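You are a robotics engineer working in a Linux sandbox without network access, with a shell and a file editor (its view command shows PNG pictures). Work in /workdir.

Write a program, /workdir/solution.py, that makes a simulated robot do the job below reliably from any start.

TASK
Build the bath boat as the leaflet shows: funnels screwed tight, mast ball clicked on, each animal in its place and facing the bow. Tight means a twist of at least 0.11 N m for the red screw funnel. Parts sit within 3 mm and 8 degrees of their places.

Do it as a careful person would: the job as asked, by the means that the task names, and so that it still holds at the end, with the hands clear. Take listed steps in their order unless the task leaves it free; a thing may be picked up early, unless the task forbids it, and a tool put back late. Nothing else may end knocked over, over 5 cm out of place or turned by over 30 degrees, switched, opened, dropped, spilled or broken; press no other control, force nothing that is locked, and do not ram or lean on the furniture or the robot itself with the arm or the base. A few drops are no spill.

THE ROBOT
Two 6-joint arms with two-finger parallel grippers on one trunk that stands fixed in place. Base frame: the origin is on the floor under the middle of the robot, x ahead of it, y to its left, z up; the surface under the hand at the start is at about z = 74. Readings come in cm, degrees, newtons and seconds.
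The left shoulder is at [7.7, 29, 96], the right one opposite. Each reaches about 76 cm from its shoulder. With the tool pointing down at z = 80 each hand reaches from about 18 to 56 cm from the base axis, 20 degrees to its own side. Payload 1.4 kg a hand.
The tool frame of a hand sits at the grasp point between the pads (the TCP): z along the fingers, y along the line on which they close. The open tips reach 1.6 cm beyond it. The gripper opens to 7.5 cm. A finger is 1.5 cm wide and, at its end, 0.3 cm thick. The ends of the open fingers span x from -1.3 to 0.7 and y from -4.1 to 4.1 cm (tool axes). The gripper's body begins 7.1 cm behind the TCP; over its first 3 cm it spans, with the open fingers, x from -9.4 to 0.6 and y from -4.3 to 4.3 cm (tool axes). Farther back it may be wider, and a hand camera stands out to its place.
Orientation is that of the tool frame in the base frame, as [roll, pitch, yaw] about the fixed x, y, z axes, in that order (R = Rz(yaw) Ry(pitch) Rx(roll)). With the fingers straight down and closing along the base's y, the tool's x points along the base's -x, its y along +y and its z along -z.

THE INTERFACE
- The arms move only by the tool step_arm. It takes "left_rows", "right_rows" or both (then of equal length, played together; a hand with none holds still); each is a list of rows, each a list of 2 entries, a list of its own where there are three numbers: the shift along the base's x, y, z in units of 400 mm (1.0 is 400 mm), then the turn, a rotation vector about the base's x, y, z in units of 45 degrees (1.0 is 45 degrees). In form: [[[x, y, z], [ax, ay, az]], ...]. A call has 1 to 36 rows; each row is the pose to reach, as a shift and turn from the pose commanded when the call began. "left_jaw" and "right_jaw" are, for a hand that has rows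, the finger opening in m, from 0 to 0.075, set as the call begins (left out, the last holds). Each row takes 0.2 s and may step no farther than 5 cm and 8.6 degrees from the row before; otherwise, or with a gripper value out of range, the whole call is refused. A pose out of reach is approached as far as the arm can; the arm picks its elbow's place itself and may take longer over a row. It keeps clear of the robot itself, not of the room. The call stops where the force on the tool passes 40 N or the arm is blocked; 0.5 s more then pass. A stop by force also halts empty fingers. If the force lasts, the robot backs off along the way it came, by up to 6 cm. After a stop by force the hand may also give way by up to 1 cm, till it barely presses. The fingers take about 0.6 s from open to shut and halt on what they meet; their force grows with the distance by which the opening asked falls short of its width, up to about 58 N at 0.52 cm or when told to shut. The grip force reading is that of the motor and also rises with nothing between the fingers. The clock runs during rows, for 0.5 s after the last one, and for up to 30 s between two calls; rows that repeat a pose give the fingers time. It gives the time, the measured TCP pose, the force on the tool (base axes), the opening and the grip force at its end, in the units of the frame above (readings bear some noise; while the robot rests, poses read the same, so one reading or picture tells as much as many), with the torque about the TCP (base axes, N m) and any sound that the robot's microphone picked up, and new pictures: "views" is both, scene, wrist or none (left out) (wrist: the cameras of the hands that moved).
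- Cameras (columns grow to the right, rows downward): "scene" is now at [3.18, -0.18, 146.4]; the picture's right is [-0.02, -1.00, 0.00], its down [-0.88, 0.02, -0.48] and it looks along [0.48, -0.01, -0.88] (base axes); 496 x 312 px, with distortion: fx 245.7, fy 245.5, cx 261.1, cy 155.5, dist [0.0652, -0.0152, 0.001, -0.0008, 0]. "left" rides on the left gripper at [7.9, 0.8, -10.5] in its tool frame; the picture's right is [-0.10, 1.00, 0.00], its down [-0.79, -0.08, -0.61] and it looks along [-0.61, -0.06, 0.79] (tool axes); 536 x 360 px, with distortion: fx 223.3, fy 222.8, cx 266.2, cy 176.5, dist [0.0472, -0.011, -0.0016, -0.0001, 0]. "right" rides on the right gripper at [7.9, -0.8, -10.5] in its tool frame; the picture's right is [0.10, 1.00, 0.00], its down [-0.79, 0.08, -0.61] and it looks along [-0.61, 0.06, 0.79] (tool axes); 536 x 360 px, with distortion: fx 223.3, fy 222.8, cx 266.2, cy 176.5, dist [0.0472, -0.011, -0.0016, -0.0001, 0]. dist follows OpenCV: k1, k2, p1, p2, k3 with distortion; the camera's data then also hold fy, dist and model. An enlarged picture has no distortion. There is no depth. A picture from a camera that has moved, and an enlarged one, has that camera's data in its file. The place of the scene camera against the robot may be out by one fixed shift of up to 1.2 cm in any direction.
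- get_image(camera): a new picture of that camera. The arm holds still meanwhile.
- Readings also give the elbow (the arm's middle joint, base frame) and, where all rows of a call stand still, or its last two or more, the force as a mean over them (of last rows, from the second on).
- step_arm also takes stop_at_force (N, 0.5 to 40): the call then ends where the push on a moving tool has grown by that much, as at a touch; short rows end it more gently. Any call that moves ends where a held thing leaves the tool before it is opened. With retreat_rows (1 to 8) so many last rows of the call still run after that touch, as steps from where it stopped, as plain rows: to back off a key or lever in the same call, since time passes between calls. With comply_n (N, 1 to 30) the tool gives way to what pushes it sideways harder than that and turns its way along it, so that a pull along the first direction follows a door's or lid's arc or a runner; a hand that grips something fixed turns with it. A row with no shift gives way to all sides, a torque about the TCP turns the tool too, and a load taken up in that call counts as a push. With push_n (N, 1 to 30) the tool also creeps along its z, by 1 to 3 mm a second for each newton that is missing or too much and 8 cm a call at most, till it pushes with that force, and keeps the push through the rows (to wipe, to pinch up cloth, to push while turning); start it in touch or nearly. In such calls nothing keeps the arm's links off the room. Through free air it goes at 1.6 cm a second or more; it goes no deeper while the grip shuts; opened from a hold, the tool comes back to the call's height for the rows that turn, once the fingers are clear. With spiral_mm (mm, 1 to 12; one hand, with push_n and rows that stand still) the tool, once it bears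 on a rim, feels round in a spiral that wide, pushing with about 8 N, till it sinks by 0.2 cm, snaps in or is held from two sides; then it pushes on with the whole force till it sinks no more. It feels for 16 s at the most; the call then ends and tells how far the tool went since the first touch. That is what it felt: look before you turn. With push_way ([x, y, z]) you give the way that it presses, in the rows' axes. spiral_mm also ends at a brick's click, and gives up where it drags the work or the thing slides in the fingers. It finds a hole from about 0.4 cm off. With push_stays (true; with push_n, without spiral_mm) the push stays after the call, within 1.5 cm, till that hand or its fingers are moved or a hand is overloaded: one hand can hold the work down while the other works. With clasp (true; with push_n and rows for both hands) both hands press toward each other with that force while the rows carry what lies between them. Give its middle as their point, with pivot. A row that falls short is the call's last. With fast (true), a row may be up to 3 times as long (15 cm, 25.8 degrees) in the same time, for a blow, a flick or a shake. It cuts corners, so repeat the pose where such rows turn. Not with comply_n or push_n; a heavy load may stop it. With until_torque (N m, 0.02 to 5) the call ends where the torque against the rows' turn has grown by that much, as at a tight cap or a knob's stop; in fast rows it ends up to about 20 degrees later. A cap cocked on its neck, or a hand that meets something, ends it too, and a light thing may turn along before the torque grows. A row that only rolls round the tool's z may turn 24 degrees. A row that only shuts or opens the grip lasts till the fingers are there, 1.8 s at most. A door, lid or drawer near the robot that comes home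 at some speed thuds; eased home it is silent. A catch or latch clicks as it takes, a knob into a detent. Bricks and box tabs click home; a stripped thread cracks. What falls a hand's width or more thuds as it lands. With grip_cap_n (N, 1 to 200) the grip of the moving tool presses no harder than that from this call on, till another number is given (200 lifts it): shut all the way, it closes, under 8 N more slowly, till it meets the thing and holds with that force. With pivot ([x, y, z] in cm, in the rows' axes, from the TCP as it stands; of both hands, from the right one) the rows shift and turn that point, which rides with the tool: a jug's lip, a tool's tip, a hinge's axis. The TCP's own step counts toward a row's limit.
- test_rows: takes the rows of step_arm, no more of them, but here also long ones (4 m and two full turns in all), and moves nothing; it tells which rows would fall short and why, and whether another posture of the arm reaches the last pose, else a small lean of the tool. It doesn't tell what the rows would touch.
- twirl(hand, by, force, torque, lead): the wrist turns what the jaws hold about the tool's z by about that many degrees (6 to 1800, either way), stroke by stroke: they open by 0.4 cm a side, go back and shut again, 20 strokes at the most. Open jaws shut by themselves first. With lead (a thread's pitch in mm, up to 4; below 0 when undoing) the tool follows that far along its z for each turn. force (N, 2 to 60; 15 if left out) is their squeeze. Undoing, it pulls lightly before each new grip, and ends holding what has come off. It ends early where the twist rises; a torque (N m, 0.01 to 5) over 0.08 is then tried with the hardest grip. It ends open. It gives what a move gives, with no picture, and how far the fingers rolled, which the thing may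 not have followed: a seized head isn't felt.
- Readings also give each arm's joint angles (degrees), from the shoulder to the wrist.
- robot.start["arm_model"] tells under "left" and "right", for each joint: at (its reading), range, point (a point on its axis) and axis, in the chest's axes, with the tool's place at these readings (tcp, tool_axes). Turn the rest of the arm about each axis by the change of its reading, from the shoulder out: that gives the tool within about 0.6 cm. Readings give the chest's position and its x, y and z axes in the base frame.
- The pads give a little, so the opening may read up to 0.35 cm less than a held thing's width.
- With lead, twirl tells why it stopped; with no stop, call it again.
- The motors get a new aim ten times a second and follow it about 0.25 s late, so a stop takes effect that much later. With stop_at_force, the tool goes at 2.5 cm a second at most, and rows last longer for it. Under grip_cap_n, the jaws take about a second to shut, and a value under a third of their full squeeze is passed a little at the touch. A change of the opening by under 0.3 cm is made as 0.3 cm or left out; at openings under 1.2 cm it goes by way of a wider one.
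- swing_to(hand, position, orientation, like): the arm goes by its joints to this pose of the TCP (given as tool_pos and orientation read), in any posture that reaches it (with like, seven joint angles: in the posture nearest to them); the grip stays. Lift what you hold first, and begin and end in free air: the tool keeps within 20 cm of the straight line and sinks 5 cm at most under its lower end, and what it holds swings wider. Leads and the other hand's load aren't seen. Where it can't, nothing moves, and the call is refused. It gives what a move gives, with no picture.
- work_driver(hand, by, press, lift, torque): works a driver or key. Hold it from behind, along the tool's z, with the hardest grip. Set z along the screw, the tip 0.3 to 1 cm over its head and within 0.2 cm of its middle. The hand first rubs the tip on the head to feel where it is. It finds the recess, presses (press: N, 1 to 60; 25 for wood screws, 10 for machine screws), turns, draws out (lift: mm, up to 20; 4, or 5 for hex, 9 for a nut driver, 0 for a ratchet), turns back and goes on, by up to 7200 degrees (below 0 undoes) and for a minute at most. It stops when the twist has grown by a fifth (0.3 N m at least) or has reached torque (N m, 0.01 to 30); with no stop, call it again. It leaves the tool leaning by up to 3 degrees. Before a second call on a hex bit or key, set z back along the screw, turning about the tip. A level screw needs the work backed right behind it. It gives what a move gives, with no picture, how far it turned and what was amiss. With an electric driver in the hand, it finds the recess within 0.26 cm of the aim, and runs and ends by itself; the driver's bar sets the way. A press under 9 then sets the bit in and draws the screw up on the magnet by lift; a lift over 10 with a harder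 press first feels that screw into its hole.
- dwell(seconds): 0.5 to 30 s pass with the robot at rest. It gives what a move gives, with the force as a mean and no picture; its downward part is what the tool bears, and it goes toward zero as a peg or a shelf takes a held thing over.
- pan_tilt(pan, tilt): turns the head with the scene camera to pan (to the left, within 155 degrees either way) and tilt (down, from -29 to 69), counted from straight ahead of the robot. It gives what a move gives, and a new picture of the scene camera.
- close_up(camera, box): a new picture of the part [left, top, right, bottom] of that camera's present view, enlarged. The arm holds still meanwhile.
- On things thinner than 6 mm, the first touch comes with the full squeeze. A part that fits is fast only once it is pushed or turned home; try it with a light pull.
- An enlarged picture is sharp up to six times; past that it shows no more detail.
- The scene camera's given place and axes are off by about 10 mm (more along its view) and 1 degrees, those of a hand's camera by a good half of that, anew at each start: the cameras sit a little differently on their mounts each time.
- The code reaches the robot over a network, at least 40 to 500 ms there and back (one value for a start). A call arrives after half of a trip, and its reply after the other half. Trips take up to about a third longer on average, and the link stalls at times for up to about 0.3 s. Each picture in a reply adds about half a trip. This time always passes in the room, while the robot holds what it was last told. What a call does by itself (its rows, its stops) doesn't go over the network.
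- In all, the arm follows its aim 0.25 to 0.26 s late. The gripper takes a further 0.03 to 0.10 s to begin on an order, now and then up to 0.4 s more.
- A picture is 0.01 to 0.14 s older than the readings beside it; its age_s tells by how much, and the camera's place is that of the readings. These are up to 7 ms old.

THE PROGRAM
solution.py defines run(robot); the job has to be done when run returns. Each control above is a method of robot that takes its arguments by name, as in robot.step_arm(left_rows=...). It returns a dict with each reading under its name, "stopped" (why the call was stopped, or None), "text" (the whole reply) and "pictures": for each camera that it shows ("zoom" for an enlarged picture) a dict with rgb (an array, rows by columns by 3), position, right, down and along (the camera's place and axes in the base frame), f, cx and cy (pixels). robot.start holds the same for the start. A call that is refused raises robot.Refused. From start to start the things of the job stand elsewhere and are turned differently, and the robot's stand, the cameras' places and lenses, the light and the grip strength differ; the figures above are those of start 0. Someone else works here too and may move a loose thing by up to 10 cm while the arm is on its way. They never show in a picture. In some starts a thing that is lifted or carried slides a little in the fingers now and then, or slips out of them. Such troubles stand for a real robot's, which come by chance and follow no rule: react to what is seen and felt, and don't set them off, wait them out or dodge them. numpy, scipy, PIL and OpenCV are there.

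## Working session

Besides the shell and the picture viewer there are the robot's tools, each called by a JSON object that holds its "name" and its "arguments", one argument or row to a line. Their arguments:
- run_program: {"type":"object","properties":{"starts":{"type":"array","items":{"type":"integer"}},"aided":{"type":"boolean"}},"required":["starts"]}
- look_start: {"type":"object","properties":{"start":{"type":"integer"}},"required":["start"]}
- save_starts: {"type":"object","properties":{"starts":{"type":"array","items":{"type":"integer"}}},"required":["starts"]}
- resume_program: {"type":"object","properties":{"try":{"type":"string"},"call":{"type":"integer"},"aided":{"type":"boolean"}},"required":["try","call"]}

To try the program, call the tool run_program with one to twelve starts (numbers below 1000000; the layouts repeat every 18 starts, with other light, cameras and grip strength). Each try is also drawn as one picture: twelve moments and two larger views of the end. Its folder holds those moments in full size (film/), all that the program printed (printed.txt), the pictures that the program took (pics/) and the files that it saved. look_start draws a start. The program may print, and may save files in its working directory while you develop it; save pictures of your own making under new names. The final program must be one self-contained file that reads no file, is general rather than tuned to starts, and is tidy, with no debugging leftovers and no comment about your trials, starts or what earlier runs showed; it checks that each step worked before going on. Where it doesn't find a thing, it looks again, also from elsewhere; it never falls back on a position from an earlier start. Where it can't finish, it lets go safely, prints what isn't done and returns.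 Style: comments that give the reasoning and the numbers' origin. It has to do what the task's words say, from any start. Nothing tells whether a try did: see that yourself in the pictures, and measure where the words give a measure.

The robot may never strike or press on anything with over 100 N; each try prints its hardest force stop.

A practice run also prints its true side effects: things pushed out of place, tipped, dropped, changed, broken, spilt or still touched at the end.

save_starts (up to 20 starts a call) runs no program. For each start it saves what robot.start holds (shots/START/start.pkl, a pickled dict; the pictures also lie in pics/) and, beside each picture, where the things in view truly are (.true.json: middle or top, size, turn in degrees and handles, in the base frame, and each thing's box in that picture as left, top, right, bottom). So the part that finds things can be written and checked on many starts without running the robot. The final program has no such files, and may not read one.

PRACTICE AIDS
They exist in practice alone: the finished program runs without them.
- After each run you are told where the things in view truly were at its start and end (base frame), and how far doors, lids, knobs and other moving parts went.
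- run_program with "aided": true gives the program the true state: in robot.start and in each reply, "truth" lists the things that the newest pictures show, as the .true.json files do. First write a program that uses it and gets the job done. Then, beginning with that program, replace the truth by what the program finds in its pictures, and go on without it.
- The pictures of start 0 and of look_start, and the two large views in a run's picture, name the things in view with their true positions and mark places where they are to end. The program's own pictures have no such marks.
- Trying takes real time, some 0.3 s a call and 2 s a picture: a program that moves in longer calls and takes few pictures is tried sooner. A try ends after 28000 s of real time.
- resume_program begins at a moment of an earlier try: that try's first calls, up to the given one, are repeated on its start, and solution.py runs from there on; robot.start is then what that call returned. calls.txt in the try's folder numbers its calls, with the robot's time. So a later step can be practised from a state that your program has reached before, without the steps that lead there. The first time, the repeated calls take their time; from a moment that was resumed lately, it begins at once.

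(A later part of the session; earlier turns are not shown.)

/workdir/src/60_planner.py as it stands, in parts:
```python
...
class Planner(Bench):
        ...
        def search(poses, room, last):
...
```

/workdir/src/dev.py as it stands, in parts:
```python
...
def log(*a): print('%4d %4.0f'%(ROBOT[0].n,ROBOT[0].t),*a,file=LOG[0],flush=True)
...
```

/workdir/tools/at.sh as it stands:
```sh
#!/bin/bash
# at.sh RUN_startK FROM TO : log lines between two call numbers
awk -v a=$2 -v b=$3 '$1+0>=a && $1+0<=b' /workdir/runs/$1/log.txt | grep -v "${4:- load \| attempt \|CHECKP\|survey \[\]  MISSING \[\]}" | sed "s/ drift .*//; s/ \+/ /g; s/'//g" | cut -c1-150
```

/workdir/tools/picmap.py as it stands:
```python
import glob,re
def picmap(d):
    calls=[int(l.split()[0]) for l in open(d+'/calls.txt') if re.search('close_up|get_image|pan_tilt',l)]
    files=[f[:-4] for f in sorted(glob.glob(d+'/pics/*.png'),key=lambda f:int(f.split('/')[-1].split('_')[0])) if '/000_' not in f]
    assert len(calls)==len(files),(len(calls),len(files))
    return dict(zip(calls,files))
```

```bash
cd /workdir && tools/at.sh 031_start39 270 420 | head -90
```

```text
 271 408 confirm ballast [0.14 0.06 0. ] 0.01 -0.15 0.90
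 276 423 refind ballast 0.99 [-0.47 -0.08 -0. ] [-0. 0. -0.2] 0.01
 280 431 grip ballast left 1.35 tilt 12.01 miss [ 0.14 -0.01 0.03] width 2.20 2.18 [ 5. 45. 82. 62. 2. 5.]
 286 444 observer right -3.34 [ 1. 38. 68. 71. -55. -85.]
 292 452 measure ballast [ 0.11 -0.06 1.21] 0.75 -1.28 [0.73, 0.75]
 297 456 measure ballast [ 0.07 -0.02 1.46] 0.15 -0.07 [0.69, 0.77]
 298 460 try ballast 0 [0.15 0.01 0.71] 0.40 0.02 entry 0.80 aside [0. 0.] [0. 0.]
 302 460 measure ballast [0.18 0. 0.78] 0.35 0.05 [0.77, 0.76]
 303 464 try ballast 1 [0.04 0.03 0.77] 0.38 0.17 entry 0.80 aside [-0.05 -0. ] [-0. 0.]
 307 464 measure ballast [0.08 0.09 0.78] 0.52 0.43 [0.78, 0.79]
 308 468 try ballast 2 [-0.03 -0.04 0.2 ] 0.39 0.12 entry 0.80 aside [-0.08 -0.03] [ 0. -0.]
 312 468 measure ballast [-0.03 -0.01 0.15] 0.54 -0.02 [0.74, 0.72]
 313 470 down ballast [-0.12 -0.08 0.18] 0.43 0.05
 319 474 locate ballast [ 1.23 -0.03 0.45] y1.1 l0.1 0.88 hull 0.72 [39.91 1.96 74. ] y-102.4 l0.0
 319 474 confirm ballast [-0.27 -0.03 -0. ] 0.14 1.08 0.88
 319 474 TROUBLE the ballast isnt seated
 330 504 locate ballast [ 1.35 -0.02 0.56] y1.1 l0.5 0.70 hull 0.81 [39.88 1.99 74. ] y-102.3 l0.0
 330 504 refind ballast 0.70 [0.12 0.01 0.12] [0.3 0.3 0. ] 0.47
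 334 513 grip ballast left 2.77 tilt 12.42 miss [-0.01 -0.13 0.31] width 2.20 2.18 [-50. 63. 46. 77. -7. 51.]
 340 520 observer right -2.20 [ 4. 47. 59. 64. -62. -78.]
 346 529 measure ballast [ 0.25 -0.02 1.22] 1.52 -0.80 [0.73, 0.82]
 351 533 measure ballast [-0.01 0.01 1.46] 0.15 -0.42 [0.80, 0.81]
 352 537 try ballast 0 [ 0.09 -0.06 0.77] 0.21 0.06 entry 0.80 aside [0. 0.] [0. 0.]
 356 537 measure ballast [ 0.09 -0.09 0.81] 0.31 -0.29 [0.79, 0.80]
 357 541 try ballast 1 [-0.03 -0.1 0.33] 0.26 -0.27 entry 0.80 aside [-0.03 0.03] [-0. 0.]
 361 541 measure ballast [-0.16 -0.12 0.22] 0.51 -0.61 [0.68, 0.77]
 362 544 down ballast [-0.18 0.02 0.59] 0.40 0.20
 366 544 measure ballast [-0.09 -0.09 0.54] 0.55 -0.16 [0.65, 0.72]
 367 548 down ballast [ 0.06 -0.04 0.63] 0.21 -0.22
 371 548 measure ballast [0.12 0.06 0.77] 0.15 0.26 [0.75, 0.79]
 372 552 down ballast [0.11 0.1 0.75] 0.35 -0.11
 376 552 measure ballast [0.07 0.03 0.8 ] 0.41 -0.27 [0.76, 0.82]
 377 556 down ballast [0.17 0.06 0.81] 0.46 -0.12
 381 556 measure ballast [0.07 0.05 0.81] 0.52 0.05 [0.78, 0.80]
 382 559 TROUBLE the ballast doesnt go down
 387 573 observer right -2.50 [ -9. 26. 98. 34. -65. -66.]
 393 581 measure ballast [0.23 0.05 1.79] 0.80 1.04 [0.74, 0.76]
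 398 584 measure ballast [-0.07 -0.01 1.38] 0.54 -0.47 [0.80, 0.75]
 399 588 try ballast 0 [0.08 0. 0.42] 0.20 0.05 entry 0.80 aside [0. 0.] [0. 0.]
 403 588 measure ballast [0.07 0. 0.43] 0.22 -0.47 [0.70, 0.73]
 404 591 down ballast [ 0.03 -0.01 0.33] 0.19 0.37
 410 594 locate ballast [ 1.53 -0.03 0.46] y0.4 l0.1 0.87 hull 0.70 [39.83 2.27 74. ] y-103.1 l0.0
 410 594 confirm ballast [ 0.03 -0.03 0.01] 0.09 0.45 0.87
 411 601 ===== 4 deck
 418 621 refind deck 0.81 [ 0.02 -0.03 -0. ] [-0. 0. -0.] 0.02
```

```bash
cd /workdir && cat src/25_shapes.py | head -90
```

```text
# --------------------------------------------------------------------------
# The parts' shapes (cm), measured in close-up pictures. Each stands on z = 0;
# on the boat x points to the bow and y to port.
# --------------------------------------------------------------------------

POSTS = (-10.2, -4.8)                                   # x of the hull's two posts
SOCKETS = {'fox': (0.1, 2.8), 'lion': (0.1, -2.8), 'giraffe': (9.7, 0.0)}
FUR = {'fox': 'orange', 'lion': 'tan', 'giraffe': 'yellow'}   # also the colour of its socket
MAST_X = 4.8
DECK_TOP, SOCKET_DEPTH, PEG = 1.40, 1.0, 0.90            # PEG: height of a body's square neck peg
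FORWARD = about('y', 90)      # takes a shape's axis to x
SIDEWAYS = about('x', 90)     # takes a shape's y to z


def boat_outline(port_side):
    half = np.array(port_side, float)
    return np.vstack([half * (1, -1), half[-2::-1]])


GUNWALE = boat_outline([(-14, 6), (2.93, 6), (7.49, 5.19), (11.28, 3.20), (14, 0)])


def hull_shape():
    keel = boat_outline([(-14, 5.04), (1.79, 5.04), (5.80, 4.07), (8.67, 2.33), (11.05, 0)])
    wall = boat_outline([(1, -1), (-0.1, -1), (-0.3, -1), (-0.7, -0.8), (-1.4, 0)]) * 0.45
    s = Shape().loft([level(keel, 0), level(GUNWALE, 4.5), level(GUNWALE + wall, 4.5), level(keel + wall, 0.45)],
                     'blue')
    s.sharp[3 * len(keel):4 * len(keel)] = False
    for x in POSTS:
        s.lathe([(0.49, 0.2), (0.49, 11.97), (0.29, 12.30)], 'blue', pose((x, 0, 0)), 24)
    for y in (2.7, -3.9):
        for side, end in ((-1, -18.5), (1, -14)):
            cheek = [(end, 2.78), (-16.8 + side * 0.45, 2.78), (-16.8 + side * 0.45, 4.08),
                     (-16.8 + side * 0.73, 4.5), (end, 4.5)]
            s.prism(np.array(cheek[::-side]), y, y + 1.2, 'blue', pose(R=SIDEWAYS))
        s.prism(rectangle(4.5, 1.13, -16.25, 2.215), y, y + 1.2, 'blue', pose(R=SIDEWAYS))
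    middle, long, wide, rib, stub, top = 1.50, 5.20, 2.40, 0.30, 1.38, 1.25   # the ballast's cradle
    for sx in (1, -1):
        s.prism(rectangle(rib, wide + 2 * rib, middle + sx * (long + rib) / 2), 0.4, top, 'blue')
        for sy in (1, -1):
            s.prism(rectangle(stub, rib, middle + sx * (long - stub) / 2, sy * (wide + rib) / 2), 0.4, top, 'blue')
    return s


def deck_shape():
    top = DECK_TOP
    s = Shape().prism(GUNWALE, 0, top, 'cream').mark(circle(1.46, MAST_X), top, 'shade', 'cream')
    for side in (1, -1):
        s.prism(rectangle(15.95, 0.46, -5.50, side * 5.61), top, 2.8, 'white')
    for x in POSTS:
        s.mark(circle(0.57, x), top, 'shade', 'cream')
    frame, socket = 3.07, 1.90
    for animal, place in SOCKETS.items():
        s.mark(rectangle(frame, frame, *place), top + 0.01, FUR[animal], 'cream', filled=True)
        s.mark(rectangle(socket, socket, *place), top + 0.02, 'shade', FUR[animal], filled=True)
    return s


def cabin_shape():
    long, wide = 8.77, 5.17
    s = Shape().prism(rectangle(long, wide, radius=0.54), 0, 4, 'white')
    for x in (-2.7, 2.7):
        s.mark(circle(0.57, x), 4, 'shade', 'white')
    for yaw in (0, 90, 180, 270):
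        T = upright(0, 0, 2.33, yaw) @ pose(R=FORWARD)
        wall = (wide if yaw % 180 else long) / 2
        for y in np.array([-1, 0, 1] if yaw % 180 else [0]) * 2.60:
            s.mark(circle(0.86, 0, y, 24), wall + 0.04, 'yellow', 'white', T)
            s.mark(circle(0.58, 0, y, 24), wall + 0.08, 'navy', 'yellow', T)
    return s


def roof_shape():
    s = Shape().prism(rectangle(9.6, 5.8, radius=0.86), 0, 1, 'green')
    for x in (-2.7, 2.7):
        s.mark(circle(0.57, x), 1, 'green', 'green')
    return s


def ballast_shape():
    long, wide, high, bevel = 4.97, 2.17, 1.60, 0.10
    side, lid = rectangle(long, wide, radius=0.18), rectangle(long - 2 * bevel, wide - 2 * bevel, radius=0.1)
    return Shape().loft([level(lid, 0), level(side, bevel), level(side, high - bevel), level(lid, high)], 'steel')


def wheel_shape():
    """It rests on two of its six paddles, with the axle along y."""
    T = pose((0, 0, 2.11), SIDEWAYS)
    axle, reach, rim, inner = 0.39, 2.38, 2.01, 1.59
    s = Shape().lathe([(axle - 0.1, -4.3), (axle, -4.2), (axle, 4.2), (axle - 0.1, 4.3)], 'white', T, 20)
```

```bash
cd /workdir && ls runs/031_start37 | head -40; ls runs/031_start37/film | head -30; head -c 1500 runs/031_start37/printed.txt; ls tools
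```

```text
calls.txt
ck01.pkl
ck02.pkl
ck03.pkl
ck04.pkl
ck05.pkl
ck06.pkl
ck07.pkl
ck08.pkl
ck09.pkl
ck10.pkl
ck11.pkl
ck12.pkl
ck13.pkl
ck14.pkl
ck15.pkl
ck16.pkl
ck17.pkl
ck18.pkl
ck19.pkl
ck20.pkl
film
film.png
fits
log.txt
pics
printed.txt
snaps.pkl
solution.py
00_0s.png
01_48s.png
02_133s.png
03_223s.png
04_435s.png
05_668s.png
06_934s.png
07_1151s.png
08_1587s.png
09_1954s.png
10_2530s.png
11_2702s.png
BUILT
at.sh
ba.py
build.py
ck.py
e50.py
ed.py
fake.py
fba.py
go.sh
lay.py
lib.py
picmap.py
rect.py
refine.py
replay.py
sheet.py
show.sh
sum.sh
t1.py
t10.py
t11.py
t12.py
t13.py
t14.py
t15.py
t16.py
t17.py
t18.py
t19.py
t2.py
t20.py
t21.py
t22.py
t3.py
t30.py
t31.py
t32.py
t33.py
t34.py
t35.py
t4.py
t40.py
t41.py
t42.py
t43.py
t5.py
t6.py
t7.py
t8.py
t9.py
v.py
```

```bash
cd /workdir && tools/at.sh 031_start40 960 1100 | head -70
```

```text
 960 1503 ===== 13 ball
 966 1522 refind ball 0.97 [0.26 0.29 0. ] [-0. 0. -0.] 0.00
 970 1530 grip ball left 3.38 tilt 12.00 miss [ 0.2 0.12 -0.36] width 2.15 1.98 [-20. 72. 27. 73. -9. 113.]
 977 1546 observer right -4.70 [ -2. 19. 64. 74. -52. -66.]
 983 1554 measure ball [-0.13 0. 1.99] 0.62 0.00 [0.65, 0.80, 0.86, 0.39]
 988 1558 measure ball [0.12 0.19 1.8 ] 0.49 0.00 [0.68, 0.77, 0.87, 0.47]
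 993 1561 measure ball [-0.07 -0.11 1.18] 0.50 0.00 [0.69, 0.88, 0.88, 0.52]
 994 1564 try ball 0 [0.03 0.01 1.11] 0.30 0.00 entry 1.15 aside [0. 0.] [0. 0.]
 998 1564 measure ball [ 0. -0.05 1.15] 0.66 0.00 [0.65, 0.82, 0.87, 0.51]
 999 1567 try ball 1 [-0.01 0.03 1.17] 0.63 0.00 entry 1.15 aside [-0. 0.01] [-0. 0.]
1003 1567 measure ball [-0.05 0.02 1.16] 0.67 0.00 [0.65, 0.83, 0.87, 0.30]
1004 1570 try ball 2 [-0.14 -0.01 1.01] 0.46 0.00 entry 1.15 aside [0.01 0.01] [ 0. -0.]
1008 1570 measure ball [-0.23 -0.05 1.03] 0.96 0.00 [0.66, 0.79, 0.88, 0.51]
1009 1574 try ball 3 [ 0.1 -0.01 1.27] 0.57 0.00 entry 1.15 aside [0.08 0.02] [0.02 0.02]
1013 1574 measure ball [0.15 0.02 1.22] 0.33 0.00 [0.61, 0.86, 0.87, 0.40]
1014 1577 try ball 4 [0.06 0.06 1.23] 0.51 0.00 entry 1.15 aside [0.04 0.02] [-0.04 -0.01]
1018 1577 measure ball [0.05 0.07 1.17] 0.47 0.00 [0.63, 0.90, 0.86, 0.49]
1019 1580 try ball 5 [ 0.03 -0.07 0.89] 0.20 0.00 entry 1.15 aside [0.01 0. ] [ 0.04 -0.03]
1023 1580 measure ball [-0.06 -0.11 0.98] 0.90 0.00 [0.64, 0.78, 0.88, 0.41]
1024 1583 try ball 6 [0.06 0.07 0.99] 0.34 0.00 entry 1.15 aside [0.05 0.03] [-0.02 0.06]
1028 1583 measure ball [0.06 0.06 1.01] 0.42 0.00 [0.65, 0.83, 0.85, 0.38]
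1029 1587 try ball 7 [-0.1 -0.1 0.48] 0.28 0.00 entry 1.15 aside [0.02 0.02] [-0.03 -0.06]
1033 1587 measure ball [-0.13 -0.12 0.46] 0.37 0.00 [0.65, 0.63, 0.87, 0.33]
1034 1590 try ball 8 [0.14 0.11 1.07] 0.51 0.00 entry 1.15 aside [0.05 0.04] [0.07 0.03]
1038 1590 measure ball [0.2 0.15 1.1 ] 0.51 0.00 [0.66, 0.82, 0.85, 0.49]
1039 1593 try ball 9 [-0.2 -0.06 0.66] 0.20 0.00 entry 1.15 aside [0.01 0.01] [-0.07 0.03]
1043 1593 measure ball [-0.2 -0.1 0.63] 0.04 0.00 [0.63, 0.83, 0.85, 0.42]
1044 1597 try ball 10 [0.03 0.01 1.09] 0.30 0.00 entry 1.15 aside [0.05 0.05] [ 0.04 -0.08]
1048 1597 measure ball [-0.01 -0.03 1.09] 0.33 0.00 [0.64, 0.85, 0.87, 0.35]
1049 1600 try ball 11 [0.07 0.02 1.09] 0.41 0.00 entry 1.15 aside [0.07 0.03] [0.03 0.09]
1053 1600 measure ball [0.08 0.05 1.08] 0.38 0.00 [0.63, 0.84, 0.87, 0.41]
1053 1600 TROUBLE the ball doesnt find its place
1059 1622 observer right -4.66 [-14. 15. 74. 72. -59. -72.]
1065 1630 measure ball [ 0.3 -0.01 2.57] 1.19 0.00 [0.69, 0.75, 0.82, 0.17]
1070 1633 measure ball [-0.13 -0.01 2.06] 0.24 0.00 [0.76, 0.76, 0.84, 0.26]
1071 1636 try ball 0 [-0.03 -0.05 0.74] 0.25 0.00 entry 1.15 aside [0. 0.] [0. 0.]
1075 1636 measure ball [-0.03 -0.04 0.78] 0.41 0.00 [0.76, 0.84, 0.83, 0.20]
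1076 1639 try ball 1 [0.04 0.05 0.95] 0.47 0.00 entry 1.15 aside [0.01 0.01] [-0. 0.]
1080 1639 measure ball [0.05 0.04 0.98] 0.59 0.00 [0.75, 0.84, 0.84, 0.10]
1081 1643 try ball 2 [-0.04 -0.03 0.69] 0.13 0.00 entry 1.15 aside [-0. 0.] [ 0. -0.]
1085 1643 measure ball [-0.05 -0. 0.72] 0.16 0.00 [0.76, 0.77, 0.82, 0.12]
1087 1646 press 4 [ 2.2 -4. 2.6] [-0.05 -0.46 0.33] 1.40 0.00 [-0.1 0.7 -0.6 1.1 1. 0. ]
1088 1647 press 8 [-0.5 1.7 4.2] [-0.07 -0.41 0.12] 1.63 0.00 [ 0.1 0.8 -0.4 0.8 1.3 0.1]
1089 1648 press 12 [ 1.4 -1.3 8.8] [ 0.05 -0.38 0.01] 1.59 0.00 [ 0.1 0.9 -0.3 0.5 1.4 0.1]
1090 1650 press 16 [ 0.6 1.2 11.4] [ 0.05 -0.42 -0.12] 1.85 0.00 [ 0.1 1.2 -0.6 0.7 1.5 0.1]
1091 1651 REPLY heard: snap
1091 1651 press 20 [ 3. -3.2 17.1] [ 0.11 -0.33 -0.32] 1.71 0.00 [ 0.1 1.3 -0.4 0.2 1.4 0.1]
1095 1661 ===== 14 giraffe body
```

```bash
cd /workdir && tools/at.sh 031_start42 100 175 | head -30; echo; tools/at.sh 031_start42 375 410 | head -20; echo; tools/at.sh 031_start43 330 450 | head -50; echo; tools/at.sh 031_start45 1380 1440 | head -30
```

```text
 129 120 survey [] wheel 0.68; cabin 0.70; buoy 0.69; buoy 0.66 MISSING []
 129 120 ===== 1 hull
 133 140 refind deck 0.85 [-0.04 0.1 0. ] [-0. 0. 0.1] 0.00
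 137 148 grip deck right 0.15 tilt 0.00 miss [-0. -0.07 -0.03] width 0.45 0.43 [ 53. 47. 73. 60. -2. -43.]
 145 166 refind hull 0.75 [0.18 0.02 0. ] [0. 0. 0.1] 0.00
 145 166 TROUBLE the hull is out of reach
 151 185 refind hull 0.74 [-0.06 0.05 0. ] [0. 0. 0.3] 0.01
 155 194 grip hull left 4.43 tilt 61.99 miss [ 0.04 0.05 -0. ] width 1.00 0.91 [-27. 70. 36. 14. 12. 6.]
 158 196 stopover hull [48.11 0. 74. ] y-15.0 l0.0 inf 2.47
 168 213 confirm hull [0.3 0.16 0. ] 0.01 0.61 0.82
 172 222 refind hull 0.69 [-0.03 -0.27 -0. ] [ 0. 0. -0.5] 0.02

 378 505 locate cabin [-7.52 -0.02 5.91] y0.0 l0.3 0.64 hull 0.79 [34.12 -5.68 74. ] y-89.8 l0.0
 378 505 locate cabin [-7.52 -0.02 5.91] y0.0 l0.3 0.64 hull 0.78 [34.12 -5.68 74. ] y-89.8 l0.0
 378 505 locate cabin [-7.37 -0.23 12.15] y0.9 l5.6 0.08 hull 0.42 [34.11 -5.67 74. ] y-89.8 l0.0
 378 505 confirm cabin [-0.02 -0.02 0.01] 0.26 0.03 0.64
 379 513 ===== 6 roof
 384 524 refind roof 0.85 [ 0.11 0.21 -0. ] [-0. 0. 0.2] 0.00
 388 532 grip roof left 6.78 tilt 20.00 miss [-0.31 -0.07 -0.26] width 6.46 3.50 [ -5. 79. 11. 77. -15. -47.]
 389 534 TROUBLE the fingers missed the roof
 397 548 refind roof 0.37 [ 0.75 -0.73 0. ] [ 0. -0. -12.9] 0.01
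 401 556 grip roof left 7.33 tilt 30.01 miss [-0.05 -0.01 -0.2 ] width 6.46 5.85 [ -8. 65. 44. 48. -18. -35.]
 407 567 observer right -4.77 [ 69. -23. 122. 37. 18. 17.]

 331 574 measure cabin [-0.06 0.02 5.74] 0.08 0.18 [0.80, 0.87, 0.81]
 332 582 down cabin [-0.07 -0.01 -0.06] 0.28 0.19
 338 586 locate cabin [-7.58 0.01 5.89] y0.2 l0.2 0.69 hull 0.73 [34.13 -2.8 74. ] y-90.3 l0.0
 338 586 locate cabin [-7.58 0.01 5.89] y0.2 l0.2 0.69 hull 0.72 [34.13 -2.81 74. ] y-90.3 l0.0
 338 586 locate cabin [-7.19 0.03 12.29] y2.3 l3.2 0.08 hull 0.33 [34.12 -2.79 74. ] y-90.3 l0.0
 338 586 confirm cabin [-0.08 0.01 -0.01] 0.19 0.20 0.69
 339 595 ===== 6 roof
 345 610 refind roof 0.53 [0.29 0.69 0. ] [-0. 0. 0.4] 0.01
 349 620 grip roof left 6.19 tilt 29.99 miss [-0.13 0.04 -0.27] width 5.80 5.71 [ 24. 73. 27. 62. -22. -48.]
 356 635 observer right -4.80 [ 54. -24. 124. 41. 34. 32.]
 362 643 measure roof [-0.93 -0.03 2.87] 1.39 1.35 [0.49, 0.88, 0.68]
 367 649 measure roof [0.16 0.05 3.15] 0.28 -0.10 [0.44, 0.90, 0.71]
 372 655 measure roof [ 0.01 -0.09 3.2 ] 0.59 -0.28 [0.44, 0.90, 0.71]
 373 661 try roof 0 [0. 0.02 1.86] 0.26 0.25 entry 2.40 aside [0. 0.] [0. 0.]
 377 661 measure roof [-0.02 0.13 2.03] 0.79 -0.33 [0.29, 0.75, 0.76]
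 378 667 down roof [0.99 0.72 1.86] 2.92 -0.05
 382 667 measure roof [1.12 0.61 1.79] 1.92 0.89 [0.44, 0.71, 0.63]
 383 673 down roof [1.05 0.74 1.75] 3.26 -0.27
 387 673 measure roof [1.05 0.77 1.8 ] 2.04 0.30 [0.49, 0.89, 0.64]
 388 680 down roof [1.24 0.87 1.71] 4.05 -0.09
 392 680 measure roof [1.12 0.85 1.81] 2.65 -0.10 [0.46, 0.73, 0.61]
 393 686 down roof [1.28 0.9 1.79] 4.18 -0.56
 397 686 measure roof [1.23 0.85 2.03] 1.81 -0.69 [0.45, 0.83, 0.61]
 398 692 TROUBLE the roof doesnt go down
 400 699 stopover roof [45.32 30. 74. ] y0.0 l0.0 15.29 4.08
 410 718 confirm roof [0.59 0.51 0. ] 0.01 18.18 0.32
 410 718 TROUBLE the roof isnt where it was put
 413 724 survey [] MISSING [roof]
 414 724 survey [(roof, array([45.7, 29.7]))] roof 0.49 MISSING []
 420 736 refind roof 0.96 [ 0.1 0.16 -0. ] [0. 0. 0.1] 0.00
 424 745 grip roof left 1.14 tilt 0.00 miss [-0.06 -0.03 0.12] width 5.80 5.71 [ 1. 53. 66. 64. -0. -22.]
 430 757 observer right -4.73 [ 12. 37. 58. 68. -51. -70.]
 436 767 measure roof [0.25 0.39 3.08] 0.17 -0.41 [0.78, 0.83, 0.79]
 441 773 measure roof [0.01 0.03 3.14] 0.19 -0.05 [0.73, 0.75, 0.74]
 442 778 try roof 0 [ 0.03 -0.02 1.87] 0.19 -0.15 entry 2.40 aside [0. 0.] [0. 0.]
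 446 778 measure roof [ 0.04 -0.02 1.86] 0.27 -0.12 [0.71, 0.68, 0.76]
 447 784 down roof [ 0.04 -0.02 -0.03] 0.27 -0.12

1385 2278 locate giraffe head [ 0.02 -0.02 6.06] y0.1 l0.3 0.76 hull 0.00 [ 35.29 -16.21 74. ] y-97.1 l0.0
1385 2278 confirm giraffe head [ 0.02 -0.02 0.06] 0.27 0.10 0.76
1386 2285 ===== 18 lion head
1391 2296 refind lion head 0.75 [ 0.4 -0.01 0. ] [0. 0. 0.8] 0.00
1395 2304 grip lion head right 2.82 tilt 27.53 miss [ 0.46 0.58 -0.58] width 3.45 1.01 [ -4. 78. 23. 62. -19. 110.]
1396 2306 TROUBLE the fingers missed the lion head
1399 2313 share lion head 0.01 was 0.89
1399 2313 TROUBLE something has been moved
1401 2313 survey [] MISSING [lion head]
1402 2313 survey [(lion head, array([ 69.7, -20.9]))] MISSING []
1407 2328 refind lion head 0.45 [ 0.76 -0.13 0. ] [-0. 0. -1.2] 0.00
1411 2338 grip lion head right 5.06 tilt 49.19 miss [-0.36 0.24 -0.16] width 3.45 3.36 [13. 81. 18. 44. 31. 44.]
1414 2340 stopover lion head [ 48.38 -21. 74. ] y75.0 l0.0 inf 5.71
1417 2355 observer left -5.10 [-38. 44. 65. 25. 10. 3.]
1431 2373 confirm lion head [0.01 0.03 0. ] 0.00 0.31 0.64
1437 2391 refind lion head 0.69 [-0.04 -0.08 -0. ] [-0. 0. 0.6] 0.01
```

```bash
cd /workdir && ls runs/031_start43/fits | awk -F_ '$1>=340 && $1<=412' | tr '\n' ' '; cat tools/v.py; grep -h " grip " runs/031_start*/log.txt | python -c "
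import sys,re,numpy as np
R=[]
for l in sys.stdin:
    m=re.search(r'grip (.*) (left|right) .* miss \[(.*?)\] width (\S+) (\S+) \[(.*)\]',l)
    R.append((m[1],np.array(m[3].split(),float),float(m[4]),float(m[5]),np.array(m[6].split(),float)))
M=np.array([r[1] for r in R]); E=np.array([r[4][2] for r in R])
print(len(M),M.mean(0).round(2),M.std(0).round(2))
for lo,hi in((0,20),(20,30),(30,45),(45,70),(70,150)):
    k=(E>=lo)&(E<hi); print(lo,hi,k.sum(),M[k].mean(0).round(2),M[k].std(0).round(2))
for r in R:
    if abs(r[1]).max()>.33: print(r)
"
```

```text
0362_attempt0.53.jpg 0362_measure.jpg 0367_attempt0.43.jpg 0367_attempt0.48.jpg 0367_measure.jpg 0372_attempt0.47.jpg 0372_attempt0.50.jpg 0372_measure.jpg 0377_attempt0.06.jpg 0377_attempt0.16.jpg 0377_attempt0.31.jpg 0377_attempt0.45.jpg 0377_attempt0.46.jpg 0377_attempt0.55.jpg 0377_attempt0.56.jpg 0377_measure.jpg 0382_attempt0.26.jpg 0382_attempt0.45.jpg 0382_measure.jpg 0387_attempt0.27.jpg 0387_attempt0.62.jpg 0387_attempt0.65.jpg 0387_measure.jpg 0392_attempt0.16.jpg 0392_attempt0.63.jpg 0392_attempt0.65.jpg 0392_measure.jpg 0397_attempt0.26.jpg 0397_attempt0.34.jpg 0397_measure.jpg 0404_attempt0.01.jpg 0404_attempt0.07.jpg 0404_attempt0.10.jpg 0404_attempt0.20.jpg 0404_attempt0.22.jpg 0404_attempt0.42.jpg 0404_attempt0.44.jpg 0404_attempt0.48.jpg 0404_attempt0.54.jpg # v.py RUN name1 name2 ... : stack overlay pictures into pics/a.png
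import cv2,numpy as np,glob,sys
d=glob.glob('/workdir/runs/%s*'%sys.argv[1])[0] if '/' not in sys.argv[1] else sys.argv[1]
ims=[cv2.imread(sorted(glob.glob(f'{d}/fits/*{n}*')+glob.glob(f'{d}/pics/{n}*.png')+glob.glob(f'{d}/film/{n}*.png'))[-1]) for n in sys.argv[2:]]
rows=[[]]
for i in ims:
    if sum(x.shape[1] for x in rows[-1])+i.shape[1]>2200: rows.append([])
    rows[-1].append(i)
rows=[np.hstack([np.pad(x,((0,max(y.shape[0] for y in r)-x.shape[0]),(0,0),(0,0))) for x in r]) for r in rows if r]
w=max(r.shape[1] for r in rows)
cv2.imwrite('/workdir/pics/a.png',np.vstack([np.pad(r,((0,0),(0,w-r.shape[1]),(0,0))) for r in rows]))
305 [-0.02  0.01 -0.04] [0.13 0.08 0.12]
0 20 2 [-0.34  0.08 -0.21] [0.02 0.16 0.05]
20 30 15 [-0.03  0.03 -0.16] [0.2  0.17 0.19]
30 45 88 [-0.06 -0.   -0.06] [0.19 0.08 0.15]
45 70 95 [ 0.    0.02 -0.03] [0.09 0.07 0.12]
70 150 105 [ 0.01 -0.   -0.01] [0.07 0.06 0.07]
('hull', array([-0.39,  0.09, -0.22]), 1.0, 0.9, array([-33.,  68.,  30.,  31.,  -1.,   2.]))
('lion body', array([-0.37, -0.1 , -0.1 ]), 2.8, 2.69, array([ 5., 75., 31., 27., -8., -9.]))
('buoy', array([-0.44, -0.05, -0.16]), 3.75, 3.4, array([-14.,  75.,  33.,  22.,   1.,  -1.]))
('giraffe head', array([-0.66, -0.01, -0.25]), 2.8, 2.48, array([-4., 76., 30., 25., -6., -7.]))
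('ball', array([ 0.2 ,  0.12, -0.36]), 2.15, 1.98, array([-20.,  72.,  27.,  73.,  -9., 113.]))
('fox head', array([-0.29, -0.04, -0.4 ]), 2.8, 2.7, array([ 13.,  69.,  30.,  56.,  -9., -20.]))
('buoy', array([-0.34, -0.01, -0.19]), 3.75, 3.31, array([-8., 70., 36., 35.,  3.,  2.]))
('lion body', array([ 0.12,  0.05, -0.35]), 2.8, 2.63, array([-10.,  64.,  46.,  71., -23.,  84.]))
('funnel', array([-0.23, -0.02, -0.35]), 2.4, 2.4, array([12., 62., 42., 68., -1., -6.]))
('funnel', array([0.47, 0.07, 0.12]), 2.4, 2.33, array([-20.,  67.,  45.,  26.,  -4.,  -8.]))
('funnel', array([0.62, 0.01, 0.03]), 2.4, 2.26, array([-23.,  75.,  35.,  16.,   5.,  -1.]))
('giraffe head', array([-0.41, -0.04, -0.07]), 2.8, 2.69, array([18., 76., 28., 34., -0., -3.]))
('lion head', array([ 0.46,  0.58, -0.58]), 3.45, 1.01, array([ -4.,  78.,  23.,  62., -19., 110.]))
('lion head', array([-0.36,  0.24, -0.16]), 3.45, 3.36, array([13., 81., 18., 44., 31., 44.]))
('hull', array([0.14, 0.17, 0.34]), 1.0, 0.91, array([-43.,  59.,  38.,  85.,   3., -60.]))
('hull', array([-0.62,  0.08, -0.29]), 1.0, 0.93, array([-37.,  70.,  33.,  14., -13.,  -8.]))
('ball', array([-0.1 , -0.11, -0.43]), 2.15, 2.07, array([ 59.,  70.,  29.,  78.,  -0., -64.]))
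('hull', array([-0.52,  0.12, -0.16]), 1.0, 0.9, array([-30.,  69.,  30.,  29.,   0.,  -1.]))
```

```bash
cd /workdir && python tools/v.py runs/031_start43 0372_measure 0377_measure 0382_measure
```

```text
(no output)
```

View /workdir/pics/a.png

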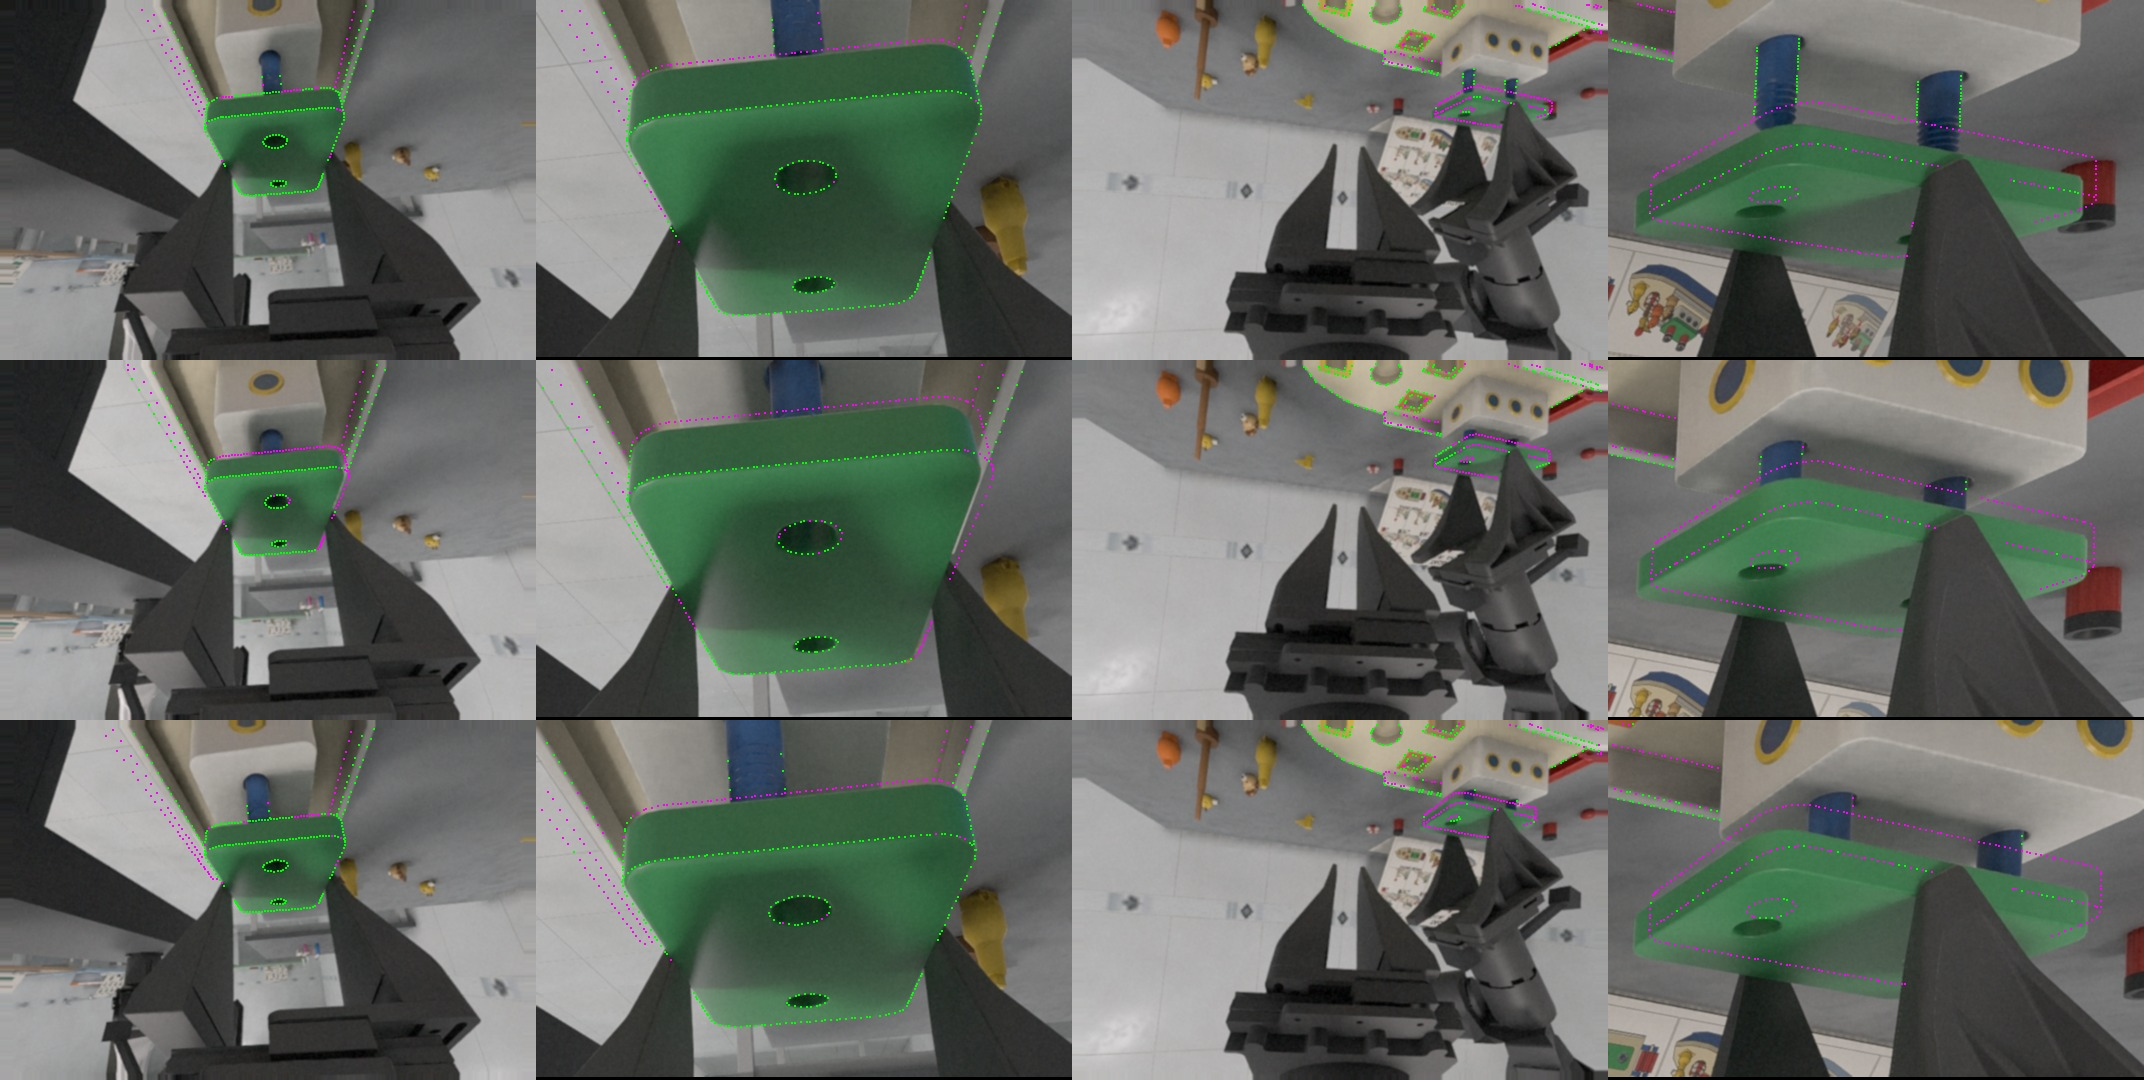

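```bash
cd /workdir && grep -H " measure " runs/031_start*/log.txt | python -c "
import sys,re,numpy as np,collections
R=collections.defaultdict(list); bad=collections.defaultdict(list)
for l in sys.stdin:
    m=re.search(r'start(\d+)/log.txt: *(\d+) .* measure (.*?) \[(.*?)\] (\S+) (\S+) \[(.*?)\]',l)
    s=[float(x.strip(\"' \")) for x in m[7].split(',')]
    R[m[3]].append(s[0])
    if s[0]<.52: bad[m[1],m[3]].append('%s:%.2f'%(m[2],s[0]))
for k,v in R.items(): print(k,len(v),np.percentile(v,[5,25,50,90]).round(2))
for k,v in bad.items(): print(k,' '.join(v))
"; cat tools/replay.py
```

```text
wheel 37 [0.69 0.74 0.77 0.81]
ballast 68 [0.7  0.79 0.84 0.95]
deck 43 [0.68 0.7  0.72 0.75]
cabin 40 [0.71 0.73 0.76 0.81]
roof 44 [0.44 0.67 0.72 0.79]
funnel 81 [0.8  0.85 0.88 0.92]
mast 42 [0.75 0.79 0.83 0.9 ]
buoy 80 [0.68 0.73 0.77 0.86]
pennant 34 [0.7  0.79 0.83 0.88]
ball 54 [0.5  0.61 0.64 0.7 ]
giraffe body 35 [0.62 0.73 0.77 0.82]
lion body 41 [0.52 0.56 0.6  0.71]
fox body 41 [0.54 0.57 0.6  0.66]
giraffe head 37 [0.57 0.61 0.65 0.7 ]
lion head 40 [0.53 0.55 0.57 0.6 ]
fox head 43 [0.47 0.6  0.64 0.72]
('38', 'lion body') 1184:0.50
('39', 'lion body') 1373:0.51
('42', 'ball') 1005:0.49 1010:0.48 1015:0.51 1020:0.50
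('43', 'roof') 362:0.49 367:0.44 372:0.44 377:0.29 382:0.44 387:0.49 392:0.46 397:0.45
('44', 'ball') 969:0.50
('47', 'lion head') 1262:0.50
('48', 'ball') 975:0.51 985:0.44
('48', 'fox head') 1305:0.51 1310:0.44 1315:0.47 1320:0.44
# offline replay of one vision step from snaps.pkl:  B,args,kw=bench(run,snap)
import os; os.environ['OFFLINE']='1'
from lib import *
import lib
from picmap import picmap
QUIET=[False]
class Fake:
    def __init__(s,d,start,n): s.m=picmap(d); s.start=start; s.n=n; s.t=0
    def pic(s,key):
        s.n+=1; f=s.m[s.n]; data=json.load(open(f+'.json')); data['rgb']=cv2.imread(f+'.png')[...,::-1]; return {'pictures':{key:data}}
    def get_image(s,camera): return s.pic(camera)
    def close_up(s,camera,box): return s.pic('zoom')
def snaps(d):
    out=[]
    with open(d+'/snaps.pkl','rb') as f:
        while True:
            try: out.append(pickle.load(f))
            except EOFError: return out
CACHE={}
def bench(d,st):
    if d not in CACHE:
        ck=pickle.load(open(sorted(glob.glob(d+'/ck*.pkl'))[0],'rb')); r=Fake(d,ck['start'],0); B=Builder(r); B.head=Eye(r,'scene',Frame(ck['headT']),ck['head']); B.all=list(B.parts); CACHE[d]=B
    B=CACHE[d]; B.robot.n=st['n']; lib.ROBOT[0]=B.robot; st=pickle.loads(pickle.dumps(st))
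    B.parts=[]
    for s in st['parts']: B.parts.append(next(p for p in B.all if p.name==s['name'] and p not in B.parts))
    fr=lambda f:None if f is None else B.parts[f[1]] if f[0]=='part' else B.arms[f[1]].hand
    B.__dict__.update(st['B']); B.head.frame.local=st['headT']; B.observer=None if st.get('observer') is None else B.arms[st['observer']]
    for a,s in zip(B.arms,st['arms']): a.camera.local=s.pop('camera'); a.held=fr(s.pop('held')); a.__dict__.update(s); a.update_frames()
    for p,s in zip(B.parts,st['parts']): p.parent=fr(s.pop('parent')); p.support=fr(s.pop('support',None)); p.__dict__.update(s)
    args=[B.arms[x[1]] if x[0]=='arm' else B.parts[x[1]] if x[0]=='part' else Seat(None if x[1] is None else B.parts[x[1]],*x[2:]) if x[0]=='seat' else x[1] for x in st['args']]
    return B,args,st['kw']
def name_of(st):
    for x in st['args']:
        if x[0]=='part': return st['parts'][x[1]]['name']
    if st['args']:
        h=st['arms'][st['args'][0][1]]['held']; return h and st['parts'][h[1]]['name']
src=open('/workdir/src/dev.py').read()
exec(src[src.index('ROBOT=[None]'):src.index('def check(b)')],vars(lib)); lib.LOG[0]=sys.stdout
os.makedirs('/workdir/off',exist_ok=True); os.chdir('/workdir/off')
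def quiet(): lib.LOG[0]=open(os.devnull,'w'); lib.overlay=lambda *a:None
```

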